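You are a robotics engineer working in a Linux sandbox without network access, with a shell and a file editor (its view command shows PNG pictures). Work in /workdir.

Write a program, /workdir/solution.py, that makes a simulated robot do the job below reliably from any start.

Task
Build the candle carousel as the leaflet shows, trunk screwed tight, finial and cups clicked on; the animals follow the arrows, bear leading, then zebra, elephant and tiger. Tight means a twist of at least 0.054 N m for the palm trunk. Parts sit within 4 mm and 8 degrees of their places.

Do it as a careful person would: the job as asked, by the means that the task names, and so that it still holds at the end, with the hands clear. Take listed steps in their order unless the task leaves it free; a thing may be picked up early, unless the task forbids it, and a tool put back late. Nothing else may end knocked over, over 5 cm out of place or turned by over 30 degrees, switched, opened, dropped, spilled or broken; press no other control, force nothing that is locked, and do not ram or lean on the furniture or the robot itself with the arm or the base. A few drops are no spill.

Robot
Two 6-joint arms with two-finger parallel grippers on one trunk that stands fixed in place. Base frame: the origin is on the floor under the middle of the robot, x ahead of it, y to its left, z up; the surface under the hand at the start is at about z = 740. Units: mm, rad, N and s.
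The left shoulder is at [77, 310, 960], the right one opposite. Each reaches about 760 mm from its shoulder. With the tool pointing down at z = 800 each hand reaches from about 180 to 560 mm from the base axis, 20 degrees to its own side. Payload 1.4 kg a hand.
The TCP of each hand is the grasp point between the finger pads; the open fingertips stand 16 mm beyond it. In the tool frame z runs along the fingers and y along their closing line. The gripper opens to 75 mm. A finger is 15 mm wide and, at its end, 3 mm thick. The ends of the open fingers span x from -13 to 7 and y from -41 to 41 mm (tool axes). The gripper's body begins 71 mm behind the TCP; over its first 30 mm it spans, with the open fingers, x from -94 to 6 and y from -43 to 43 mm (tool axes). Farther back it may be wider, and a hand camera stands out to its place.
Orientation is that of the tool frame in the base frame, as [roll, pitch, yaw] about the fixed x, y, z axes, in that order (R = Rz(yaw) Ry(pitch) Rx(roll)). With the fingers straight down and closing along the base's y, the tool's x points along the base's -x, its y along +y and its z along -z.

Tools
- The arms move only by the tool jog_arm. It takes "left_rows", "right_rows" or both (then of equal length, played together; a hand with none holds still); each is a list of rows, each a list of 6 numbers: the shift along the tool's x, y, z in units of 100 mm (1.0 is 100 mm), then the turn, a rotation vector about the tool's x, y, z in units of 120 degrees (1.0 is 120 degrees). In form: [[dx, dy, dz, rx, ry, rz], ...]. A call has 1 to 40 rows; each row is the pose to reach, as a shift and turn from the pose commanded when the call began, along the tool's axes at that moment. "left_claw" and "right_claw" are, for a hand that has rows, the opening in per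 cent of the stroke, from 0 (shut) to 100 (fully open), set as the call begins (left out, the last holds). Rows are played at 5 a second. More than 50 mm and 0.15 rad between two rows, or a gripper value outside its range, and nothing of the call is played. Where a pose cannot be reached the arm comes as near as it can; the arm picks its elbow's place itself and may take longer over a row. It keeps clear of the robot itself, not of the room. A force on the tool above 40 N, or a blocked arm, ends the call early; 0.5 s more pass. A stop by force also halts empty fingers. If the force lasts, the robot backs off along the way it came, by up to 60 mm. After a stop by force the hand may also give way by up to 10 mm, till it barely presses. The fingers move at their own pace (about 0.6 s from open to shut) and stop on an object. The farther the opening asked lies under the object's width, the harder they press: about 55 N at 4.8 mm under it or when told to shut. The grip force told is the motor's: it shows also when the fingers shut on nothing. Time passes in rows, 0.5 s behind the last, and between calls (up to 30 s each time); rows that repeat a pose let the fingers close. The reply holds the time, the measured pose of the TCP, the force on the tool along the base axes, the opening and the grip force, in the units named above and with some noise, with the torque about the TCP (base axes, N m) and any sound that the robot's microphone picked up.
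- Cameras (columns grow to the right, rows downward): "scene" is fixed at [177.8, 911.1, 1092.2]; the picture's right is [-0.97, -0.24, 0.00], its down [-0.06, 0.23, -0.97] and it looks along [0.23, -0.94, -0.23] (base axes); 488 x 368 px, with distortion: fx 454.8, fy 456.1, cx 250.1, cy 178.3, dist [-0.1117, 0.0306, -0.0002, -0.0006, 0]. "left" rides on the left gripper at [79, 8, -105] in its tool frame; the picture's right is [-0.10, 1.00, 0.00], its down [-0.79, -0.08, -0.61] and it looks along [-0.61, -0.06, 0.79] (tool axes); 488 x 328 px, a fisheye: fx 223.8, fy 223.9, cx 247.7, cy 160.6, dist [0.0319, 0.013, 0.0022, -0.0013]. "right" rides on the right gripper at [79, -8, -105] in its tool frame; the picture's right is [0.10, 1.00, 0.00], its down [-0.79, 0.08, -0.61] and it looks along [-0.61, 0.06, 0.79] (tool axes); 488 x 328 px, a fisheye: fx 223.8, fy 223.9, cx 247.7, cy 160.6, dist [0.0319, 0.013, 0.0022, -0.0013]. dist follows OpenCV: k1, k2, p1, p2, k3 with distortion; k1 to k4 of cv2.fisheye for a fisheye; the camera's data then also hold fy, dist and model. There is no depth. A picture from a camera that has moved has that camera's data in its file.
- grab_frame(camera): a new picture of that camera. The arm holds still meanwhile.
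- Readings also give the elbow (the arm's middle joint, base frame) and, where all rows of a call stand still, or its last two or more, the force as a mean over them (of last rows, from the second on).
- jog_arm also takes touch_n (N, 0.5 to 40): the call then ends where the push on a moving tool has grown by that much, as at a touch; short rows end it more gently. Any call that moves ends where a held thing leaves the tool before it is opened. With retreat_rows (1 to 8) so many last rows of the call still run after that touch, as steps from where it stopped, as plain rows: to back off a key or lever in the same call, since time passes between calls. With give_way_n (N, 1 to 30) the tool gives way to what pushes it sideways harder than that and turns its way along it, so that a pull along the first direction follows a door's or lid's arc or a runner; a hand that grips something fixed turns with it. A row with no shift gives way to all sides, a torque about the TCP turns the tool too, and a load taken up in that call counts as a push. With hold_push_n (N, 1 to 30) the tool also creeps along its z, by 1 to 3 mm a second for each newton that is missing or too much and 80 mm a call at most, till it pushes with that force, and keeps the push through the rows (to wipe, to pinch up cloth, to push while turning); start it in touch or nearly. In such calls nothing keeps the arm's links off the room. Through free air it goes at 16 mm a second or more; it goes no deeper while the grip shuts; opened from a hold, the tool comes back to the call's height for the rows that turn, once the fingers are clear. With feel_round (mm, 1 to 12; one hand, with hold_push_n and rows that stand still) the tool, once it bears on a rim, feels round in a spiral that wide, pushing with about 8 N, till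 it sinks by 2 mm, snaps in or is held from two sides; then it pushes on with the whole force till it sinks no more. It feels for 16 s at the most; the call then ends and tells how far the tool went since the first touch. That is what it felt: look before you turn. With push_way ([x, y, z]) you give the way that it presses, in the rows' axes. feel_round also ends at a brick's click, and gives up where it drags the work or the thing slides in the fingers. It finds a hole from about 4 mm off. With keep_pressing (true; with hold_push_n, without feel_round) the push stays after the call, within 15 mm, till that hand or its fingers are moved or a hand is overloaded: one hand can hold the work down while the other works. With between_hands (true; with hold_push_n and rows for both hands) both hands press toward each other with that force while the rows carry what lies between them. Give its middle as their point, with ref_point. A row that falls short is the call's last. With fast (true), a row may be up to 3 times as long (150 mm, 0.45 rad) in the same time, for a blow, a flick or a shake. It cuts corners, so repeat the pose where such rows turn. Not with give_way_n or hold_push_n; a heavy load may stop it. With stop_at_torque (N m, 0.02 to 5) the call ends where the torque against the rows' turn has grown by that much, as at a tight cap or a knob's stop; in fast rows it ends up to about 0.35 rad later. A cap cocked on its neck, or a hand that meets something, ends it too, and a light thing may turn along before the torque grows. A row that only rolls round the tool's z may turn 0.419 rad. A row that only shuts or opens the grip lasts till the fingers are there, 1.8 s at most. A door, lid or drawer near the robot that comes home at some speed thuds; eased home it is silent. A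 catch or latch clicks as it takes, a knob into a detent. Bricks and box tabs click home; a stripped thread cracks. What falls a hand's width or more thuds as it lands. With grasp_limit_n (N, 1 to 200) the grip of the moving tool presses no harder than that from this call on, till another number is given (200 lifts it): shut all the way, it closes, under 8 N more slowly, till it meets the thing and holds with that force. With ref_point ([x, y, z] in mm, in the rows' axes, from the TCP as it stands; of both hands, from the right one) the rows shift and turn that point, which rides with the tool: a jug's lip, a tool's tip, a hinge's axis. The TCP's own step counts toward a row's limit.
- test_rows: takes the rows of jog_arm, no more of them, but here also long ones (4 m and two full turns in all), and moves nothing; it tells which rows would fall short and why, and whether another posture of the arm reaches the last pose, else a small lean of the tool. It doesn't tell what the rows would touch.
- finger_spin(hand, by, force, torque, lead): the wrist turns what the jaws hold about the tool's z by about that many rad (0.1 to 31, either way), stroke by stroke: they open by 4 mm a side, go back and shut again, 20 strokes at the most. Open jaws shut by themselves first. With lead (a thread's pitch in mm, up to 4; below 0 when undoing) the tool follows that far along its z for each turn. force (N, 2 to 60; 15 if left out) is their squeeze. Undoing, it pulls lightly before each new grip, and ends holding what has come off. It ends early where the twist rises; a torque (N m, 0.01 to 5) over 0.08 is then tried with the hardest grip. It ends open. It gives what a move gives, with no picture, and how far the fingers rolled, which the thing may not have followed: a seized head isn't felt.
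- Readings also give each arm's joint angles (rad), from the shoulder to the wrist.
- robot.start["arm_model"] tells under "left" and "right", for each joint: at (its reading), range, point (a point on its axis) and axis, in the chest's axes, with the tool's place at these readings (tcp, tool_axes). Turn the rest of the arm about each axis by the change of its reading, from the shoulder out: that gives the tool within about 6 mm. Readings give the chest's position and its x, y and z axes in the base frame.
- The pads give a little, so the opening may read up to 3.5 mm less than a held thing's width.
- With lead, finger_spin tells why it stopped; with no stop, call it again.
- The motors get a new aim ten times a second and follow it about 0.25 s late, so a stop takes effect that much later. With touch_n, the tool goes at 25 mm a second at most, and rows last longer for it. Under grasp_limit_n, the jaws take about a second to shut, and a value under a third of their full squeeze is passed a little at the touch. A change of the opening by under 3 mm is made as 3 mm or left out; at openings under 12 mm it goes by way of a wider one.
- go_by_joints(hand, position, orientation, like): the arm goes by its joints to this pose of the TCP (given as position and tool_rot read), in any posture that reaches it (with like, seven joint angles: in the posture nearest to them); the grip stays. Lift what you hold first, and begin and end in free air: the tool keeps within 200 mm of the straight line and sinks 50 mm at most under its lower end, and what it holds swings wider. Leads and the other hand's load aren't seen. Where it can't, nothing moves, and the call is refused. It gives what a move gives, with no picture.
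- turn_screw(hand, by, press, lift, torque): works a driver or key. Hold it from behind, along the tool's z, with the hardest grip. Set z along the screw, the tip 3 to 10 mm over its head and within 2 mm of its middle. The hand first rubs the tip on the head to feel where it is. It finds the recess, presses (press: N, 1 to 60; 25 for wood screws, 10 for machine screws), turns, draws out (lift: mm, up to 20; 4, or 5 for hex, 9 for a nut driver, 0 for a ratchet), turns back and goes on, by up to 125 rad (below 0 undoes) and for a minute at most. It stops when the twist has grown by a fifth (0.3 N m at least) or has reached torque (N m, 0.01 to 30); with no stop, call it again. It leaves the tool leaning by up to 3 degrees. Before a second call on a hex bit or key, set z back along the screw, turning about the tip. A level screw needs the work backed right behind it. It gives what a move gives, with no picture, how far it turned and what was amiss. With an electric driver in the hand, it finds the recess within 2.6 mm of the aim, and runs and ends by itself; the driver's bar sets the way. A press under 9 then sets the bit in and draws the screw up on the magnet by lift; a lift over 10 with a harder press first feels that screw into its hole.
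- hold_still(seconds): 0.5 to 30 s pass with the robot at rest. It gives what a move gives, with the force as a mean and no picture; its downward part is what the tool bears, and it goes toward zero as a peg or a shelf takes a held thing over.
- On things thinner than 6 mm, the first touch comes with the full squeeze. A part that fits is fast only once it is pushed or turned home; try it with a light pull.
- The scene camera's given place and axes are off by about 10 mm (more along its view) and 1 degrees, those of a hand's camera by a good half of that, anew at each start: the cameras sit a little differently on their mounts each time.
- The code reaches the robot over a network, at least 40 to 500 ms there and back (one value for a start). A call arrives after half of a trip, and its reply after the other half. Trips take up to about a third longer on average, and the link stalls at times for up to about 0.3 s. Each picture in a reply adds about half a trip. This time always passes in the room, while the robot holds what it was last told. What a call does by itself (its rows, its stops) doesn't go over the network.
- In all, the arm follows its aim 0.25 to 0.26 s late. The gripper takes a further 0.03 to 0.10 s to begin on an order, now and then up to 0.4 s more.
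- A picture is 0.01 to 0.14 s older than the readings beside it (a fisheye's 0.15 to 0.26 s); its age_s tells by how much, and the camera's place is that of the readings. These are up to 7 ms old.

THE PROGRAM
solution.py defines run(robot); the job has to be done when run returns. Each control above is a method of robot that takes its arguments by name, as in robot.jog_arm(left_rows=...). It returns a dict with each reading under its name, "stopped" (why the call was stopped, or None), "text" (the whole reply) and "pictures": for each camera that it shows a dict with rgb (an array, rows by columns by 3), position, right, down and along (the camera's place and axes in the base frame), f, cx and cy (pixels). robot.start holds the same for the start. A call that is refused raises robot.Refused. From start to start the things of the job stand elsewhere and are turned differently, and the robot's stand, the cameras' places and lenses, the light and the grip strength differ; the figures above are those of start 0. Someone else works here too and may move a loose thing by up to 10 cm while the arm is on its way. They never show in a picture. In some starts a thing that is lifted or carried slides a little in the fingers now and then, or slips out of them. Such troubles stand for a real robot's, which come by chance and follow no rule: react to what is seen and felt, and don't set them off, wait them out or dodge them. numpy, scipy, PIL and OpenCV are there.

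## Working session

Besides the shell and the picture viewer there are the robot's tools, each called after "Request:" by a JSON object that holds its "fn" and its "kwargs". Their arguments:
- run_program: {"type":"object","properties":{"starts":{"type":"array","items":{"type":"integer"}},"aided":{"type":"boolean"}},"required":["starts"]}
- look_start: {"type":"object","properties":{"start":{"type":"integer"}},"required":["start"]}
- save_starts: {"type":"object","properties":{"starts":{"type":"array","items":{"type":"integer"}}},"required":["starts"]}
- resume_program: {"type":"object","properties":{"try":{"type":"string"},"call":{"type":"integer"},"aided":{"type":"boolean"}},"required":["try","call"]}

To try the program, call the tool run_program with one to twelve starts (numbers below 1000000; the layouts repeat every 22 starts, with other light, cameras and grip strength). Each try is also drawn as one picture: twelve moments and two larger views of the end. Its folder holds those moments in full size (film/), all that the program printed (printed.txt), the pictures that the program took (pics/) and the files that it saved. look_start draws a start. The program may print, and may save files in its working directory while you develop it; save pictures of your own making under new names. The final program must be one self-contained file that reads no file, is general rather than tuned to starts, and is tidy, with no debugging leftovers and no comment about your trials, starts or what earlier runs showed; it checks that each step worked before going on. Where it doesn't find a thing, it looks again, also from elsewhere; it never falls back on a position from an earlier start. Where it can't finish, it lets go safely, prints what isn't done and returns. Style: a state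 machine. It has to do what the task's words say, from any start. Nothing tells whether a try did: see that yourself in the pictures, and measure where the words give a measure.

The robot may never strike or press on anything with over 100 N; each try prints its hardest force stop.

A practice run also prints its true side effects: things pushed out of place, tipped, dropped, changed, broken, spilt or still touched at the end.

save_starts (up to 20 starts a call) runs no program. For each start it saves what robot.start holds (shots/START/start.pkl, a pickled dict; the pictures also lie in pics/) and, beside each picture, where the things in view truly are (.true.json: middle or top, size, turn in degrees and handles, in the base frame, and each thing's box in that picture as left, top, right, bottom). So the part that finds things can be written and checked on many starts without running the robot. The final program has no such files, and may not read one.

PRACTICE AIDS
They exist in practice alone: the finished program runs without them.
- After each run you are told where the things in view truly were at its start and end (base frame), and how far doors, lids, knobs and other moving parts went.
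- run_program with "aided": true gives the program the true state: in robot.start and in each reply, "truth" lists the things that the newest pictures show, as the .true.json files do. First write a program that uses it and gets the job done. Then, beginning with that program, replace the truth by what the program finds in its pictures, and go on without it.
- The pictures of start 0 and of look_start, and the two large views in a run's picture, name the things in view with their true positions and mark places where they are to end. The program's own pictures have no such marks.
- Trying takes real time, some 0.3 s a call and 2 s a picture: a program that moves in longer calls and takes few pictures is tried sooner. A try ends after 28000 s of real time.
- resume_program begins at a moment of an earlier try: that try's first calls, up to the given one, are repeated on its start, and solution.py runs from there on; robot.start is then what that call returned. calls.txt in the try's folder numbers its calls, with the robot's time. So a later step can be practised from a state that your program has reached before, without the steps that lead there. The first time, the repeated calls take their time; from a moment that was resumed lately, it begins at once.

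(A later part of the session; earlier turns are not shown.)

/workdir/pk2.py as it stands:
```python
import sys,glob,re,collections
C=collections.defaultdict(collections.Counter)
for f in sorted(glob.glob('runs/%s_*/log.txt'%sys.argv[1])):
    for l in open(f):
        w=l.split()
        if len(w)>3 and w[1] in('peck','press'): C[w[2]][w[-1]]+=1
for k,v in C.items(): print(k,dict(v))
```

Request:
{"fn": "run_program", "kwargs": {"starts": [112,113,114,115,116,117,118,119,120,121,122,123], "aided": true}}

```text
start 112: the program ran to its end; ended at 1980 s after 1261 calls; force stops 0; side effects: none; picture: runs/056_start112/film.png
truly, at the start (base frame, mm): carousel base middle [524.0, -205.0, 770.0], turned -91.0 degrees; brass collar middle [446.0, -347.0, 748.0], turned -161.0 degrees; carousel turntable middle [586.0, -382.0, 761.0], turned 99.0 degrees; wooden tiger middle [307.0, -84.0, 758.0], turned -169.0 degrees; wooden elephant middle [371.0, 100.0, 760.0], turned -180.0 degrees; wooden zebra middle [331.0, -252.0, 763.0], turned 70.0 degrees; wooden bear middle [572.0, 93.0, 758.0], turned 107.0 degrees; palm crown middle [346.0, -344.0, 751.0], turned 108.0 degrees; carousel fan middle [406.0, -462.0, 754.0], turned 91.0 degrees; thin red candle middle [393.0, 10.0, 779.0], turned 90.0 degrees; thin red candle middle [443.0, 10.0, 779.0], turned 90.0 degrees; thin red candle middle [493.0, 10.0, 779.0], turned 90.0 degrees; thin red candle middle [543.0, 10.0, 779.0], turned 90.0 degrees; palm trunk middle [598.0, -40.0, 813.0], turned 90.0 degrees; brass finial middle [679.0, 58.0, 750.0], turned 130.0 degrees; candle cup middle [358.0, -17.0, 757.0], turned 1.0 degrees
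truly, at the end (base frame, mm): carousel base middle [524.0, -204.0, 770.0], turned -91.0 degrees; carousel turntable middle [524.0, -205.0, 795.0], turned -63.0 degrees; wooden tiger middle [492.0, -222.0, 796.0], turned -63.0 degrees; wooden elephant middle [542.0, -236.0, 798.0], turned 27.0 degrees; wooden zebra middle [555.0, -187.0, 801.0], turned 117.0 degrees; wooden bear middle [506.0, -174.0, 796.0], turned -153.0 degrees; palm crown middle [524.0, -205.0, 889.0], turned 138.0 degrees; carousel fan middle [524.0, -204.0, 914.0], turned 129.0 degrees; thin red candle middle [580.0, -150.0, 803.0], turned 52.0 degrees; thin red candle middle [578.0, -260.0, 803.0], turned 50.0 degrees; thin red candle middle [468.0, -259.0, 803.0], turned 60.0 degrees; thin red candle middle [470.0, -149.0, 803.0], turned 39.0 degrees; palm trunk middle [524.0, -205.0, 873.0], turned -130.0 degrees; brass finial middle [524.0, -205.0, 942.0], turned 143.0 degrees; candle cup middle [469.0, -149.0, 773.0], turned 116.0 degrees; candle cup middle [468.0, -259.0, 773.0], turned -162.0 degrees
insert: the held thing left the tool (injected)
the cup has slipped out of the fingers
insert: the held thing left the tool (injected)
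the candle has slipped out of the fingers
the carousel is built

start 113: the program ran to its end; ended at 583 s after 364 calls; force stops 0; side effects: none; picture: runs/056_start113/film.png
truly, at the start (base frame, mm): carousel base middle [562.0, -134.0, 770.0], turned -179.0 degrees; brass collar middle [350.0, -154.0, 748.0], turned 176.0 degrees; carousel turntable middle [627.0, -386.0, 761.0], turned -66.0 degrees; wooden tiger middle [438.0, 146.0, 758.0], turned 133.0 degrees; wooden elephant middle [342.0, 52.0, 760.0], turned -77.0 degrees; wooden zebra middle [423.0, -130.0, 763.0], turned 58.0 degrees; wooden bear middle [399.0, -275.0, 758.0], turned 110.0 degrees; palm crown middle [346.0, -383.0, 751.0], turned -70.0 degrees; carousel fan middle [478.0, -410.0, 754.0], turned 100.0 degrees; thin red candle middle [443.0, 60.0, 779.0], turned 90.0 degrees; thin red candle middle [493.0, 60.0, 779.0], turned 90.0 degrees; thin red candle middle [543.0, 60.0, 779.0], turned 90.0 degrees; thin red candle middle [593.0, 60.0, 779.0], turned 90.0 degrees; palm trunk middle [648.0, 10.0, 813.0], turned 90.0 degrees; brass finial middle [659.0, 106.0, 750.0], turned -18.0 degrees; candle cup middle [384.0, -41.0, 755.0], turned -65.0 degrees
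truly, at the end (base frame, mm): carousel base middle [562.0, -134.0, 770.0], turned -179.0 degrees; carousel turntable middle [562.0, -134.0, 795.0], turned -30.0 degrees; wooden tiger middle [404.0, -19.0, 747.0], turned -52.0 degrees; wooden elephant middle [546.0, -165.0, 798.0], turned -30.0 degrees; wooden zebra middle [594.0, -150.0, 801.0], turned 61.0 degrees; wooden bear middle [578.0, -101.0, 796.0], turned 150.0 degrees; palm crown middle [346.0, -383.0, 751.0], turned -70.0 degrees; carousel fan middle [478.0, -410.0, 754.0], turned 100.0 degrees; thin red candle middle [443.0, 60.0, 779.0], turned 90.0 degrees; thin red candle middle [493.0, 60.0, 779.0], turned 90.0 degrees; thin red candle middle [543.0, 60.0, 779.0], turned 90.0 degrees; thin red candle middle [593.0, 60.0, 779.0], turned 90.0 degrees; palm trunk middle [648.0, 10.0, 813.0], turned 90.0 degrees; brass finial middle [659.0, 106.0, 750.0], turned -18.0 degrees; candle cup middle [384.0, -41.0, 755.0], turned -65.0 degrees; candle cup middle [319.0, -35.0, 755.0], turned 3.0 degrees
insert: the held thing left the tool (injected)
the tiger has slipped out of the fingers
pick: no room for the right hand at the tiger
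plan: no hand can get at the tiger
plan: no hand can get at the tiger
plan: no hand can get at the tiger
plan: no hand can get at the tiger
plan: no hand can get at the tiger
plan: no hand can get at the tiger
plan: no hand can get at the tiger
plan: no hand can get at the tiger
plan: no hand can get at the tiger
plan: no hand can get at the tiger
plan: no hand can get at the tiger
plan: no hand can get at the tiger
plan: no hand can get at the tiger
plan: no hand can get at the tiger
plan: no hand can get at the tiger
not done: tiger, trunk, crown, fan, finial, cup, cup, cup, cup, candle, candle, candle, candle

start 114: the program ran to its end; ended at 1339 s after 701 calls; force stops 0; side effects: none; picture: runs/056_start114/film.png
truly, at the start (base frame, mm): carousel base middle [573.0, -123.0, 770.0], turned -89.0 degrees; brass collar middle [556.0, -255.0, 748.0], turned -131.0 degrees; carousel turntable middle [686.0, -362.0, 761.0], turned -77.0 degrees; wooden tiger middle [454.0, 182.0, 758.0], turned 82.0 degrees; wooden elephant middle [385.0, -14.0, 760.0], turned -113.0 degrees; wooden zebra middle [420.0, -338.0, 763.0], turned 133.0 degrees; wooden bear middle [384.0, 103.0, 758.0], turned -11.0 degrees; palm crown middle [421.0, -227.0, 751.0], turned -97.0 degrees; carousel fan middle [530.0, -362.0, 754.0], turned 95.0 degrees; thin red candle middle [451.0, 117.0, 779.0], turned 86.0 degrees; thin red candle middle [501.0, 113.0, 779.0], turned 86.0 degrees; thin red candle middle [551.0, 110.0, 779.0], turned 86.0 degrees; thin red candle middle [601.0, 106.0, 779.0], turned 86.0 degrees; palm trunk middle [652.0, 52.0, 813.0], turned 86.0 degrees; brass finial middle [728.0, -174.0, 750.0], turned -75.0 degrees; candle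 cup middle [375.0, -76.0, 755.0], turned 101.0 degrees
truly, at the end (base frame, mm): carousel base middle [573.0, -123.0, 770.0], turned -89.0 degrees; carousel turntable middle [573.0, -123.0, 795.0], turned -26.0 degrees; wooden tiger middle [563.0, 64.0, 776.0], turned -101.0 degrees; wooden elephant middle [587.0, -90.0, 798.0], turned 156.0 degrees; wooden zebra middle [540.0, -110.0, 801.0], turned -116.0 degrees; wooden bear middle [560.0, -156.0, 796.0], turned -25.0 degrees; palm crown middle [421.0, -227.0, 751.0], turned -97.0 degrees; carousel fan middle [530.0, -362.0, 754.0], turned 95.0 degrees; thin red candle middle [451.0, 117.0, 779.0], turned 86.0 degrees; thin red candle middle [501.0, 113.0, 779.0], turned 86.0 degrees; thin red candle middle [551.0, 110.0, 779.0], turned 86.0 degrees; thin red candle middle [601.0, 106.0, 779.0], turned 86.0 degrees; palm trunk middle [652.0, 52.0, 813.0], turned 86.0 degrees; brass finial middle [728.0, -174.0, 750.0], turned -75.0 degrees; candle cup middle [375.0, -76.0, 755.0], turned 101.0 degrees; candle cup middle [567.0, 195.0, 755.0], turned -99.0 degrees
insert: the held thing left the tool (injected)
the tiger has slipped out of the fingers
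not done: tiger, trunk, crown, fan, finial, cup, cup, cup, cup, candle, candle, candle, candle

start 115: the program ran to its end; ended at 1104 s after 517 calls; force stops 0; side effects: none; picture: runs/056_start115/film.png
truly, at the start (base frame, mm): carousel base middle [533.0, -115.0, 770.0], turned -90.0 degrees; brass collar middle [330.0, -66.0, 748.0], turned 66.0 degrees; carousel turntable middle [639.0, -297.0, 761.0], turned -78.0 degrees; wooden tiger middle [393.0, -49.0, 758.0], turned 99.0 degrees; wooden elephant middle [348.0, 158.0, 760.0], turned -55.0 degrees; wooden zebra middle [321.0, 30.0, 763.0], turned 88.0 degrees; wooden bear middle [388.0, -144.0, 758.0], turned 34.0 degrees; palm crown middle [376.0, -209.0, 751.0], turned -180.0 degrees; carousel fan middle [489.0, -347.0, 754.0], turned 94.0 degrees; thin red candle middle [443.0, 110.0, 779.0], turned 90.0 degrees; thin red candle middle [493.0, 110.0, 779.0], turned 90.0 degrees; thin red candle middle [543.0, 110.0, 779.0], turned 90.0 degrees; thin red candle middle [593.0, 110.0, 779.0], turned 90.0 degrees; palm trunk middle [648.0, 60.0, 813.0], turned 90.0 degrees; brass finial middle [542.0, 21.0, 750.0], turned 170.0 degrees; candle cup middle [441.0, 192.0, 755.0], turned -74.0 degrees
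truly, at the end (base frame, mm): carousel base middle [533.0, -115.0, 770.0], turned -90.0 degrees; brass collar middle [533.0, -115.0, 766.0], turned 43.0 degrees; carousel turntable middle [605.0, -204.0, 777.0], turned -41.0 degrees; wooden tiger middle [393.0, -49.0, 758.0], turned 99.0 degrees; wooden elephant middle [348.0, 158.0, 760.0], turned -55.0 degrees; wooden zebra middle [321.0, 30.0, 763.0], turned 88.0 degrees; wooden bear middle [388.0, -144.0, 758.0], turned 34.0 degrees; palm crown middle [376.0, -209.0, 751.0], turned -180.0 degrees; carousel fan middle [489.0, -347.0, 754.0], turned 94.0 degrees; thin red candle middle [443.0, 110.0, 779.0], turned 90.0 degrees; thin red candle middle [493.0, 110.0, 779.0], turned 90.0 degrees; thin red candle middle [543.0, 110.0, 779.0], turned 90.0 degrees; thin red candle middle [593.0, 110.0, 779.0], turned 90.0 degrees; palm trunk middle [648.0, 60.0, 813.0], turned 90.0 degrees; brass finial middle [542.0, 21.0, 750.0], turned 170.0 degrees; candle cup middle [441.0, 192.0, 755.0], turned -74.0 degrees
insert: the held thing left the tool (injected)
the turntable has slipped out of the fingers
not done: turntable, bear, zebra, elephant, tiger, trunk, crown, fan, finial, cup, cup, cup, cup, candle, candle, candle, candle

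start 116: the program ran to its end; ended at 2069 s after 1272 calls; force stops 0; side effects: none; picture: runs/056_start116/film.png
truly, at the start (base frame, mm): carousel base middle [483.0, -115.0, 770.0], turned -90.0 degrees; brass collar middle [349.0, -45.0, 748.0], turned -84.0 degrees; carousel turntable middle [570.0, -316.0, 761.0], turned -75.0 degrees; wooden tiger middle [500.0, 192.0, 758.0], turned -96.0 degrees; wooden elephant middle [296.0, -66.0, 760.0], turned 102.0 degrees; wooden zebra middle [299.0, -418.0, 763.0], turned 20.0 degrees; wooden bear middle [307.0, 75.0, 758.0], turned -154.0 degrees; palm crown middle [309.0, -167.0, 751.0], turned -123.0 degrees; carousel fan middle [423.0, -355.0, 754.0], turned 105.0 degrees; thin red candle middle [381.0, 110.0, 779.0], turned 91.0 degrees; thin red candle middle [431.0, 110.0, 779.0], turned 91.0 degrees; thin red candle middle [481.0, 111.0, 779.0], turned 91.0 degrees; thin red candle middle [531.0, 112.0, 779.0], turned 91.0 degrees; palm trunk middle [586.0, 62.0, 813.0], turned 91.0 degrees; brass finial middle [554.0, 50.0, 768.0], turned 82.0 degrees; candle cup middle [271.0, 14.0, 755.0], turned 96.0 degrees
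truly, at the end (base frame, mm): carousel base middle [482.0, -115.0, 770.0], turned -90.0 degrees; carousel turntable middle [482.0, -115.0, 795.0], turned 136.0 degrees; wooden tiger middle [509.0, -139.0, 796.0], turned 46.0 degrees; wooden elephant middle [506.0, -87.0, 798.0], turned 136.0 degrees; wooden zebra middle [456.0, -91.0, 801.0], turned -134.0 degrees; wooden bear middle [460.0, -142.0, 796.0], turned -44.0 degrees; palm crown middle [482.0, -114.0, 889.0], turned -132.0 degrees; carousel fan middle [482.0, -114.0, 914.0], turned 139.0 degrees; thin red candle middle [538.0, -170.0, 803.0], turned -161.0 degrees; thin red candle middle [428.0, -170.0, 803.0], turned 89.0 degrees; thin red candle middle [427.0, -60.0, 803.0], turned 52.0 degrees; thin red candle middle [537.0, -59.0, 803.0], turned 19.0 degrees; palm trunk middle [482.0, -115.0, 873.0], turned -142.0 degrees; brass finial middle [482.0, -115.0, 942.0], turned 143.0 degrees; candle cup middle [538.0, -169.0, 773.0], turned 23.0 degrees; candle cup middle [537.0, -59.0, 773.0], turned 33.0 degrees
pick: the turntable is not where it was
insert: the held thing left the tool (injected)
the candle has slipped out of the fingers
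insert: the held thing left the tool (injected)
the candle has slipped out of the fingers
the carousel is built

start 117: the program ran to its end; ended at 4145 s after 2415 calls; force stops 0; side effects: none; picture: runs/056_start117/film.png
truly, at the start (base frame, mm): carousel base middle [461.0, -80.0, 770.0], turned -88.0 degrees; brass collar middle [605.0, -174.0, 748.0], turned -50.0 degrees; carousel turntable middle [572.0, -299.0, 761.0], turned -71.0 degrees; wooden tiger middle [296.0, -366.0, 758.0], turned -29.0 degrees; wooden elephant middle [292.0, 167.0, 760.0], turned 45.0 degrees; wooden zebra middle [388.0, -234.0, 763.0], turned 5.0 degrees; wooden bear middle [305.0, 41.0, 758.0], turned 84.0 degrees; palm crown middle [291.0, -158.0, 751.0], turned 122.0 degrees; carousel fan middle [423.0, -350.0, 754.0], turned 93.0 degrees; thin red candle middle [393.0, 110.0, 779.0], turned 90.0 degrees; thin red candle middle [443.0, 110.0, 779.0], turned 90.0 degrees; thin red candle middle [493.0, 110.0, 779.0], turned 90.0 degrees; thin red candle middle [543.0, 110.0, 779.0], turned 90.0 degrees; palm trunk middle [598.0, 60.0, 813.0], turned 90.0 degrees; brass finial middle [606.0, -49.0, 750.0], turned 92.0 degrees; candle cup middle [393.0, 60.0, 763.0], turned 90.0 degrees
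truly, at the end (base frame, mm): carousel base middle [460.0, -79.0, 770.0], turned -88.0 degrees; carousel turntable middle [460.0, -79.0, 795.0], turned -132.0 degrees; wooden tiger middle [437.0, -106.0, 796.0], turned -42.0 degrees; wooden elephant middle [488.0, -102.0, 798.0], turned 48.0 degrees; wooden zebra middle [483.0, -51.0, 801.0], turned 138.0 degrees; wooden bear middle [434.0, -58.0, 799.0], turned 48.0 degrees; palm crown middle [461.0, -79.0, 889.0], turned 94.0 degrees; carousel fan middle [460.0, -79.0, 914.0], turned 140.0 degrees; thin red candle middle [517.0, -132.0, 803.0], turned -148.0 degrees; thin red candle middle [403.0, -26.0, 803.0], turned 42.0 degrees; thin red candle middle [407.0, -137.0, 803.0], turned 92.0 degrees; thin red candle middle [513.0, -22.0, 803.0], turned 13.0 degrees; palm trunk middle [460.0, -79.0, 873.0], turned -143.0 degrees; brass finial middle [460.0, -79.0, 942.0], turned 129.0 degrees; candle cup middle [407.0, -137.0, 773.0], turned 80.0 degrees; candle cup middle [403.0, -27.0, 773.0], turned 23.0 degrees
insert: the held thing left the tool (injected)
the turntable has slipped out of the fingers
insert: the held thing left the tool (injected)
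the bear has slipped out of the fingers
pick: the bear is not where it was
pick: the bear is not where it was
pick: the bear is not where it was
pick: the bear is not where it was
pick: the bear is not where it was
pick: the bear is not where it was
insert: the bear does not go in
pick: the bear is not where it was
pick: the bear is not where it was
insert: the held thing left the tool (injected)
the finial has slipped out of the fingers
pick: the candle is not where it was
the carousel is built

start 118: the program ran to its end; ended at 2230 s after 1171 calls; force stops 0; side effects: none; picture: runs/056_start118/film.png
truly, at the start (base frame, mm): carousel base middle [433.0, -115.0, 770.0], turned -90.0 degrees; brass collar middle [294.0, -89.0, 748.0], turned 34.0 degrees; carousel turntable middle [532.0, -309.0, 761.0], turned -76.0 degrees; wooden tiger middle [291.0, 67.0, 758.0], turned 83.0 degrees; wooden elephant middle [614.0, 178.0, 760.0], turned 120.0 degrees; wooden zebra middle [239.0, 199.0, 763.0], turned -63.0 degrees; wooden bear middle [518.0, 172.0, 758.0], turned -119.0 degrees; palm crown middle [271.0, -259.0, 751.0], turned 110.0 degrees; carousel fan middle [362.0, -360.0, 754.0], turned 94.0 degrees; thin red candle middle [345.0, 107.0, 779.0], turned 92.0 degrees; thin red candle middle [395.0, 109.0, 779.0], turned 92.0 degrees; thin red candle middle [445.0, 110.0, 779.0], turned 92.0 degrees; thin red candle middle [495.0, 112.0, 779.0], turned 92.0 degrees; palm trunk middle [551.0, 64.0, 813.0], turned 92.0 degrees; brass finial middle [279.0, -27.0, 750.0], turned -153.0 degrees; candle cup middle [724.0, 111.0, 755.0], turned 60.0 degrees
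truly, at the end (base frame, mm): carousel base middle [434.0, -116.0, 770.0], turned -89.0 degrees; carousel turntable middle [434.0, -116.0, 795.0], turned 138.0 degrees; wooden tiger middle [458.0, -89.0, 796.0], turned 138.0 degrees; wooden elephant middle [406.0, -94.0, 798.0], turned -132.0 degrees; wooden zebra middle [411.0, -144.0, 801.0], turned -42.0 degrees; wooden bear middle [462.0, -138.0, 796.0], turned 48.0 degrees; palm crown middle [434.0, -116.0, 889.0], turned 138.0 degrees; carousel fan middle [434.0, -116.0, 914.0], turned 137.0 degrees; thin red candle middle [490.0, -170.0, 803.0], turned -149.0 degrees; thin red candle middle [380.0, -172.0, 803.0], turned 73.0 degrees; thin red candle middle [377.0, -63.0, 803.0], turned 43.0 degrees; thin red candle middle [487.0, -60.0, 803.0], turned 12.0 degrees; palm trunk middle [434.0, -116.0, 873.0], turned -130.0 degrees; brass finial middle [434.0, -116.0, 942.0], turned -71.0 degrees; candle cup middle [490.0, -170.0, 773.0], turned -42.0 degrees; candle cup middle [380.0, -173.0, 773.0], turned -91.0 degrees
insert: the held thing left the tool (injected)
the finial has slipped out of the fingers
the carousel is built

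start 119: the program ran to its end; ended at 2348 s after 1253 calls; force stops 0; side effects: none; picture: runs/056_start119/film.png
truly, at the start (base frame, mm): carousel base middle [533.0, -165.0, 770.0], turned -90.0 degrees; brass collar middle [664.0, -122.0, 748.0], turned -54.0 degrees; carousel turntable middle [638.0, -370.0, 761.0], turned -100.0 degrees; wooden tiger middle [353.0, -391.0, 758.0], turned 90.0 degrees; wooden elephant middle [353.0, -122.0, 760.0], turned 122.0 degrees; wooden zebra middle [443.0, 94.0, 763.0], turned 65.0 degrees; wooden bear middle [454.0, 151.0, 758.0], turned 20.0 degrees; palm crown middle [371.0, -256.0, 751.0], turned -151.0 degrees; carousel fan middle [472.0, -437.0, 754.0], turned 175.0 degrees; thin red candle middle [412.0, 21.0, 779.0], turned 93.0 degrees; thin red candle middle [462.0, 24.0, 779.0], turned 93.0 degrees; thin red candle middle [512.0, 27.0, 779.0], turned 93.0 degrees; thin red candle middle [562.0, 30.0, 779.0], turned 93.0 degrees; palm trunk middle [619.0, -16.0, 813.0], turned 93.0 degrees; brass finial middle [613.0, 148.0, 750.0], turned 43.0 degrees; candle cup middle [572.0, 91.0, 755.0], turned 157.0 degrees
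truly, at the end (base frame, mm): carousel base middle [532.0, -165.0, 770.0], turned -90.0 degrees; carousel turntable middle [532.0, -165.0, 795.0], turned 112.0 degrees; wooden tiger middle [499.0, -179.0, 796.0], turned -68.0 degrees; wooden elephant middle [547.0, -197.0, 798.0], turned 22.0 degrees; wooden zebra middle [564.0, -150.0, 801.0], turned 112.0 degrees; wooden bear middle [517.0, -133.0, 796.0], turned -158.0 degrees; palm crown middle [532.0, -165.0, 889.0], turned -137.0 degrees; carousel fan middle [532.0, -166.0, 914.0], turned -155.0 degrees; thin red candle middle [587.0, -220.0, 803.0], turned -146.0 degrees; thin red candle middle [587.0, -109.0, 803.0], turned 63.0 degrees; thin red candle middle [477.0, -110.0, 803.0], turned 94.0 degrees; thin red candle middle [477.0, -221.0, 803.0], turned 109.0 degrees; palm trunk middle [532.0, -165.0, 873.0], turned -134.0 degrees; brass finial middle [532.0, -165.0, 942.0], turned 88.0 degrees; candle cup middle [588.0, -220.0, 773.0], turned -105.0 degrees; candle cup middle [587.0, -109.0, 773.0], turned -164.0 degrees
insert: the held thing left the tool (injected)
the turntable has slipped out of the fingers
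pick: the zebra is not where it was
pick: the elephant is not where it was
set_down: the held thing left the tool (injected)
the finial has slipped out of the fingers
insert: the held thing left the tool (injected)
the finial has slipped out of the fingers
insert: the held thing left the tool (injected)
the finial has slipped out of the fingers
the carousel is built

start 120: the program ran to its end; ended at 1647 s after 1039 calls; force stops 0; side effects: none; picture: runs/056_start120/film.png
truly, at the start (base frame, mm): carousel base middle [433.0, -115.0, 770.0], turned -90.0 degrees; brass collar middle [355.0, -245.0, 748.0], turned 118.0 degrees; carousel turntable middle [556.0, -384.0, 761.0], turned 95.0 degrees; wooden tiger middle [368.0, 178.0, 758.0], turned 9.0 degrees; wooden elephant middle [629.0, 182.0, 760.0], turned 52.0 degrees; wooden zebra middle [260.0, -157.0, 763.0], turned 68.0 degrees; wooden bear middle [292.0, -47.0, 758.0], turned -60.0 degrees; palm crown middle [284.0, -294.0, 751.0], turned 97.0 degrees; carousel fan middle [407.0, -352.0, 754.0], turned 95.0 degrees; thin red candle middle [318.0, 106.0, 779.0], turned 84.0 degrees; thin red candle middle [368.0, 101.0, 779.0], turned 84.0 degrees; thin red candle middle [417.0, 96.0, 779.0], turned 84.0 degrees; thin red candle middle [467.0, 91.0, 779.0], turned 84.0 degrees; palm trunk middle [517.0, 36.0, 813.0], turned 84.0 degrees; brass finial middle [492.0, 175.0, 750.0], turned 9.0 degrees; candle cup middle [603.0, 104.0, 755.0], turned -146.0 degrees
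truly, at the end (base frame, mm): carousel base middle [431.0, -113.0, 770.0], turned -89.0 degrees; carousel turntable middle [431.0, -113.0, 795.0], turned -44.0 degrees; wooden tiger middle [457.0, -139.0, 796.0], turned 46.0 degrees; wooden elephant middle [455.0, -87.0, 798.0], turned 136.0 degrees; wooden zebra middle [404.0, -90.0, 801.0], turned -134.0 degrees; wooden bear middle [408.0, -141.0, 796.0], turned -44.0 degrees; palm crown middle [431.0, -114.0, 889.0], turned 88.0 degrees; carousel fan middle [431.0, -113.0, 914.0], turned 133.0 degrees; thin red candle middle [484.0, -57.0, 803.0], turned -92.0 degrees; thin red candle middle [487.0, -167.0, 803.0], turned 65.0 degrees; thin red candle middle [377.0, -170.0, 803.0], turned 77.0 degrees; thin red candle middle [374.0, -59.0, 803.0], turned 57.0 degrees; palm trunk middle [431.0, -113.0, 873.0], turned -140.0 degrees; brass finial middle [431.0, -113.0, 942.0], turned 123.0 degrees; candle cup middle [485.0, -57.0, 773.0], turned 123.0 degrees; candle cup middle [374.0, -60.0, 773.0], turned 98.0 degrees
insert: the held thing left the tool (injected)
the zebra has slipped out of the fingers
the carousel is built

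start 121: the program ran to its end; ended at 2332 s after 1431 calls; force stops 0; side effects: none; picture: runs/056_start121/film.png
truly, at the start (base frame, mm): carousel base middle [383.0, -165.0, 770.0], turned -90.0 degrees; brass collar middle [255.0, -140.0, 748.0], turned 24.0 degrees; carousel turntable middle [488.0, -352.0, 761.0], turned -73.0 degrees; wooden tiger middle [199.0, -57.0, 758.0], turned 139.0 degrees; wooden elephant middle [508.0, 139.0, 760.0], turned 2.0 degrees; wooden zebra middle [208.0, 102.0, 763.0], turned 157.0 degrees; wooden bear middle [227.0, -218.0, 758.0], turned 101.0 degrees; palm crown middle [197.0, -339.0, 751.0], turned -97.0 degrees; carousel fan middle [329.0, -386.0, 754.0], turned 96.0 degrees; thin red candle middle [284.0, 75.0, 779.0], turned 87.0 degrees; thin red candle middle [334.0, 73.0, 779.0], turned 87.0 degrees; thin red candle middle [384.0, 70.0, 779.0], turned 87.0 degrees; thin red candle middle [434.0, 68.0, 779.0], turned 87.0 degrees; palm trunk middle [486.0, 15.0, 813.0], turned 87.0 degrees; brass finial middle [209.0, 21.0, 750.0], turned -90.0 degrees; candle cup middle [318.0, 166.0, 755.0], turned -1.0 degrees
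truly, at the end (base frame, mm): carousel base middle [383.0, -165.0, 770.0], turned -90.0 degrees; carousel turntable middle [383.0, -165.0, 795.0], turned 144.0 degrees; wooden tiger middle [403.0, -135.0, 796.0], turned 144.0 degrees; wooden elephant middle [353.0, -146.0, 798.0], turned -126.0 degrees; wooden zebra middle [364.0, -195.0, 801.0], turned -36.0 degrees; wooden bear middle [413.0, -184.0, 796.0], turned 54.0 degrees; palm crown middle [383.0, -165.0, 889.0], turned 44.0 degrees; carousel fan middle [383.0, -166.0, 914.0], turned 135.0 degrees; thin red candle middle [328.0, -221.0, 803.0], turned 16.0 degrees; thin red candle middle [438.0, -110.0, 803.0], turned 176.0 degrees; thin red candle middle [328.0, -110.0, 803.0], turned 51.0 degrees; thin red candle middle [438.0, -220.0, 803.0], turned -85.0 degrees; palm trunk middle [383.0, -165.0, 873.0], turned -149.0 degrees; brass finial middle [383.0, -165.0, 942.0], turned -160.0 degrees; candle cup middle [438.0, -220.0, 773.0], turned 90.0 degrees; candle cup middle [438.0, -110.0, 773.0], turned -161.0 degrees
insert: the held thing left the tool (injected)
the finial has slipped out of the fingers
set_down: the held thing left the tool (injected)
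the finial has slipped out of the fingers
pick: no room for the right hand at the finial
insert: the held thing left the tool (injected)
the finial has slipped out of the fingers
pick: the cup is not where it was
the carousel is built

start 122: the program ran to its end; ended at 2376 s after 1381 calls; force stops 0; side effects: none; picture: runs/056_start122/film.png
truly, at the start (base frame, mm): carousel base middle [472.0, -147.0, 770.0], turned -91.0 degrees; brass collar middle [302.0, -280.0, 748.0], turned -171.0 degrees; carousel turntable middle [527.0, -372.0, 761.0], turned -73.0 degrees; wooden tiger middle [424.0, -350.0, 758.0], turned 81.0 degrees; wooden elephant middle [264.0, 201.0, 760.0], turned 90.0 degrees; wooden zebra middle [233.0, -52.0, 763.0], turned 95.0 degrees; wooden bear middle [251.0, 52.0, 758.0], turned 25.0 degrees; palm crown middle [296.0, -153.0, 751.0], turned -147.0 degrees; carousel fan middle [320.0, -392.0, 754.0], turned 97.0 degrees; thin red candle middle [340.0, 43.0, 779.0], turned 94.0 degrees; thin red candle middle [390.0, 46.0, 779.0], turned 94.0 degrees; thin red candle middle [440.0, 50.0, 779.0], turned 94.0 degrees; thin red candle middle [490.0, 53.0, 779.0], turned 94.0 degrees; palm trunk middle [548.0, 7.0, 813.0], turned 94.0 degrees; brass finial middle [419.0, 105.0, 750.0], turned 143.0 degrees; candle cup middle [379.0, 162.0, 755.0], turned -157.0 degrees
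truly, at the end (base frame, mm): carousel base middle [471.0, -147.0, 770.0], turned -91.0 degrees; carousel turntable middle [471.0, -147.0, 795.0], turned 123.0 degrees; wooden tiger middle [491.0, -177.0, 796.0], turned 34.0 degrees; wooden elephant middle [501.0, -126.0, 800.0], turned -57.0 degrees; wooden zebra middle [450.0, -118.0, 801.0], turned -147.0 degrees; wooden bear middle [443.0, -169.0, 796.0], turned -57.0 degrees; palm crown middle [472.0, -147.0, 889.0], turned -156.0 degrees; carousel fan middle [471.0, -147.0, 914.0], turned 154.0 degrees; thin red candle middle [528.0, -93.0, 803.0], turned 33.0 degrees; thin red candle middle [525.0, -203.0, 803.0], turned 51.0 degrees; thin red candle middle [417.0, -91.0, 803.0], turned 101.0 degrees; thin red candle middle [415.0, -201.0, 803.0], turned 92.0 degrees; palm trunk middle [471.0, -147.0, 873.0], turned -133.0 degrees; brass finial middle [471.0, -147.0, 942.0], turned 118.0 degrees; candle cup middle [525.0, -203.0, 773.0], turned -115.0 degrees; candle cup middle [528.0, -93.0, 773.0], turned -30.0 degrees
insert: the held thing left the tool (injected)
the elephant has slipped out of the fingers
pick: the elephant is not where it was
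pick: the elephant is not where it was
pick: the elephant is not where it was
insert: the held thing left the tool (injected)
the crown has slipped out of the fingers
insert: the held thing left the tool (injected)
the cup has slipped out of the fingers
insert: stopped in row 4 (left hand): the held thing left the tool; the commanded pose is now the measured one
the cup has slipped out of the fingers
the carousel is built

start 123: the program ran to its end; ended at 2240 s after 1267 calls; force stops 0; side effects: none; picture: runs/056_start123/film.png
truly, at the start (base frame, mm): carousel base middle [483.0, -215.0, 770.0], turned -90.0 degrees; brass collar middle [655.0, -261.0, 748.0], turned 137.0 degrees; carousel turntable middle [572.0, -413.0, 761.0], turned -79.0 degrees; wooden tiger middle [305.0, -493.0, 758.0], turned -70.0 degrees; wooden elephant middle [654.0, -5.0, 760.0], turned 97.0 degrees; wooden zebra middle [418.0, -347.0, 763.0], turned 103.0 degrees; wooden bear middle [289.0, 135.0, 758.0], turned -121.0 degrees; palm crown middle [319.0, -362.0, 751.0], turned 115.0 degrees; carousel fan middle [428.0, -460.0, 754.0], turned 100.0 degrees; thin red candle middle [314.0, -6.0, 779.0], turned 86.0 degrees; thin red candle middle [364.0, -10.0, 779.0], turned 86.0 degrees; thin red candle middle [414.0, -13.0, 779.0], turned 86.0 degrees; thin red candle middle [464.0, -17.0, 779.0], turned 86.0 degrees; palm trunk middle [515.0, -71.0, 813.0], turned 86.0 degrees; brass finial middle [558.0, 57.0, 750.0], turned -81.0 degrees; candle cup middle [339.0, -269.0, 755.0], turned -49.0 degrees
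truly, at the end (base frame, mm): carousel base middle [483.0, -215.0, 770.0], turned -89.0 degrees; brass collar middle [483.0, -216.0, 766.0], turned 129.0 degrees; carousel turntable middle [483.0, -215.0, 795.0], turned 116.0 degrees; wooden tiger middle [515.0, -200.0, 796.0], turned 115.0 degrees; wooden elephant middle [466.0, -184.0, 798.0], turned -155.0 degrees; wooden zebra middle [451.0, -233.0, 801.0], turned -65.0 degrees; wooden bear middle [501.0, -247.0, 796.0], turned 24.0 degrees; palm crown middle [483.0, -215.0, 889.0], turned 151.0 degrees; carousel fan middle [483.0, -215.0, 914.0], turned 121.0 degrees; thin red candle middle [537.0, -159.0, 803.0], turned 76.0 degrees; thin red candle middle [539.0, -269.0, 803.0], turned 38.0 degrees; thin red candle middle [429.0, -272.0, 803.0], turned 56.0 degrees; thin red candle middle [427.0, -162.0, 803.0], turned 110.0 degrees; palm trunk middle [483.0, -215.0, 873.0], turned -147.0 degrees; brass finial middle [483.0, -215.0, 942.0], turned 147.0 degrees; candle cup middle [427.0, -161.0, 773.0], turned -36.0 degrees
look_again: the collar does not sit well
pick: the turntable is not where it was
insert: the held thing left the tool (injected)
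the crown has slipped out of the fingers
insert: the held thing left the tool (injected)
the cup has slipped out of the fingers
the carousel is built
```

```bash
cd /workdir; python3 pk2.py 056; for r in runs/056_*; do echo $r $(stat -c %y $r/log.txt | cut -c12-19) $(tail -1 $r/log.txt); grep -h INJECT $r/log.txt; done
```

```text
collar {'MISS': 5, 'MISS2': 3, 'IN': 11, 'IN2': 2}
turntable {'IN': 11}
bear {'MISS': 23, 'MISS2': 20, 'IN2': 3, 'IN': 8}
zebra {'IN': 7, 'MISS': 6, 'IN2': 4, 'MISS2': 2}
elephant {'MISS': 4, 'MISS2': 3, 'IN': 10, 'IN2': 1}
tiger {'IN': 8, 'MISS': 3, 'IN2': 1, 'MISS2': 2}
trunk {'IN': 6, 'MISS': 3, 'IN2': 3}
crown {'IN': 9}
fan {'IN': 9}
finial {'IN': 9, 'MISS': 5, 'MISS2': 5}
cup {'IN': 29, 'MISS': 9, 'MISS2': 2, 'IN2': 7}
candle {'IN': 27, 'MISS': 13, 'IN2': 10, 'MISS2': 3}
runs/056_start112 14:23:32 1261 END t1980 cpu149
  922 INJECT drop cup [ 385.3 -170.1  950. ] row 5 43
  1058 INJECT drop candle [ 500.5 -118.8  861.1] row 5 5
runs/056_start113 13:42:08 364 END t583 cpu92
  321 INJECT drop tiger [432.9 -30.4 817.1] row 3 6
runs/056_start114 13:58:30 701 END t1338 cpu109
  298 INJECT drop tiger [541.7  22.  855.2] row 7 12
runs/056_start115 13:50:26 517 END t1104 cpu139
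  118 INJECT drop turntable [ 597.3 -197.3  832.7] row 5 8
runs/056_start116 14:23:51 1272 END t2069 cpu143
  1079 INJECT drop candle [432.8  33.8 923.2] row 5 13
  1117 INJECT drop candle [404.7 -73.2 938.4] row 7 12
runs/056_start117 15:03:26 2415 END t4145 cpu340
  117 INJECT drop turntable [ 529.4 -170.8  837.4] row 5 8
  271 INJECT drop bear [418.4   8.5 824. ] row 7 12
  1878 INJECT drop finial [ 357.5 -301.9  817.7] row 5 16
runs/056_start118 14:26:12 1171 END t2229 cpu145
  627 INJECT drop finial [331.3 -28.8 877.2] row 7 18
runs/056_start119 14:28:53 1253 END t2348 cpu173
  117 INJECT drop turntable [ 602.3 -281.4  816. ] row 5 11
  611 INJECT drop finial [420.7 114.7 814.5] row 7 10
  646 INJECT drop finial [432.4  74.8 835.5] row 5 23
  682 INJECT drop finial [343.9 130.8 884.1] row 3 19
runs/056_start120 14:13:59 1039 END t1647 cpu135
  195 INJECT drop zebra [ 316.7 -131.4  815.4] row 2 6
runs/056_start121 14:33:26 1431 END t2332 cpu185
  838 INJECT drop finial [ 254.9 -143.   793.8] row 5 15
  875 INJECT drop finial [ 233.3 -321.7  853.7] row 7 28
  940 INJECT drop finial [ 346.  -345.4  846.6] row 3 20
runs/056_start122 14:30:30 1381 END t2376 cpu177
  273 INJECT drop elephant [265.3 200.6 848.8] row 2 20
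  727 INJECT drop crown [ 367.8 -121.1  844.3] row 3 8
  1088 INJECT drop cup [311.4 128.2 890.2] row 3 36
runs/056_start123 14:26:52 1267 END t2240 cpu157
  627 INJECT drop crown [ 476.8 -288.3  947. ] row 7 9
  971 INJECT drop cup [ 351.  -147.5  820.8] row 2 8
```

```bash
cd /workdir; ls; wc -l src/*.py; cat opt.json; cat lg.sh; cat mk.sh
```

```text
__pycache__
a1.txt
a2.txt
an1.py
an2.py
an3.py
b2.py
b3.py
b4.py
b5.py
b5.txt
ba.py
base_x.py
bench.py
body1.py
body2.py
body3.py
body4.py
body5.py
body6.py
cal0.py
colours.pkl
d1.txt
d2.txt
dry.py
ed.py
exp
f1.py
f2.py
f3.py
fitm.py
g1.py
g10.py
g11.py
g12.py
g13.py
g14.py
g15.py
g16.py
g2.py
g3.py
g4.py
g5.py
g6.py
g7.py
g8.py
g9.py
geo.py
h1.py
h10.py
h11.py
h12.py
h13.py
h14.py
h1a.txt
h1b.txt
h2.py
h3.py
h4.py
h5.py
h6.py
h7.py
h8.py
h9.py
i1.py
i2.py
i3.py
i4.py
i5.py
i6.py
i7.py
i8.py
i9.py
j1.py
j2.py
j3.py
j4.py
k1.pkl
k1.py
k2.py
k3.py
k4.py
k5.py
kin.py
l1.py
l2.py
l3.py
lg.sh
lib.py
m1.py
m2.py
m3.py
m4.py
m5.py
m6.py
m7.py
m8.py
m9.py
mk.sh
opt.json
p1.py
p2.py
p3.py
p4.py
pics
pk.py
pk2.py
plot.py
prof.py
q1.py
q2.py
q3.py
q4.py
rp.py
rpv.py
runs
see.py
shots
solution.py
src
src_old1
src_old2
src_old3
src_old4
src_old5
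src_old6
start0
t1.py
t2.py
t3.py
tab.py
up.py
v
viz.py
   142 src/a_kin.py
   135 src/b_cam.py
   137 src/c_cal.py
   244 src/d_parts.py
   175 src/e_fit.py
    64 src/e_paint.py
   255 src/e_see.py
   213 src/f_arm.py
   300 src/g_room.py
   320 src/h_plan.py
   139 src/j_stock.py
   317 src/k_hand.py
   315 src/m_main.py
    80 src/x_debug.py
  2836 total
{'drop':0.12,'most':4,'w':{'cup':0.7,'candle':0.7,'trunk':1.5,'crown':1.5,'fan':1.5,'finial':1.5}}
#!/bin/bash
# lg.sh run from to
grep -v "sight \(rack\)\|aligned\|watched" runs/$1/log.txt | awk -v a=$2 -v b=$3 '{n=($1=="!!")?$2:$1} n+0>=a && n+0<=b' | cut -c1-${4:-190}
#!/bin/bash
cd /workdir
if [ "$1" = final ]; then cat src/[a-w]_*.py | grep -v '^ *trace(' | grep -v '# DBG$' > solution.py; else (cat src/[a-w]_*.py src/x_debug.py $2; echo "OPT=$(cat opt.json)") > solution.py; fi
python3 -m py_compile solution.py && echo built $(wc -l < solution.py)
```

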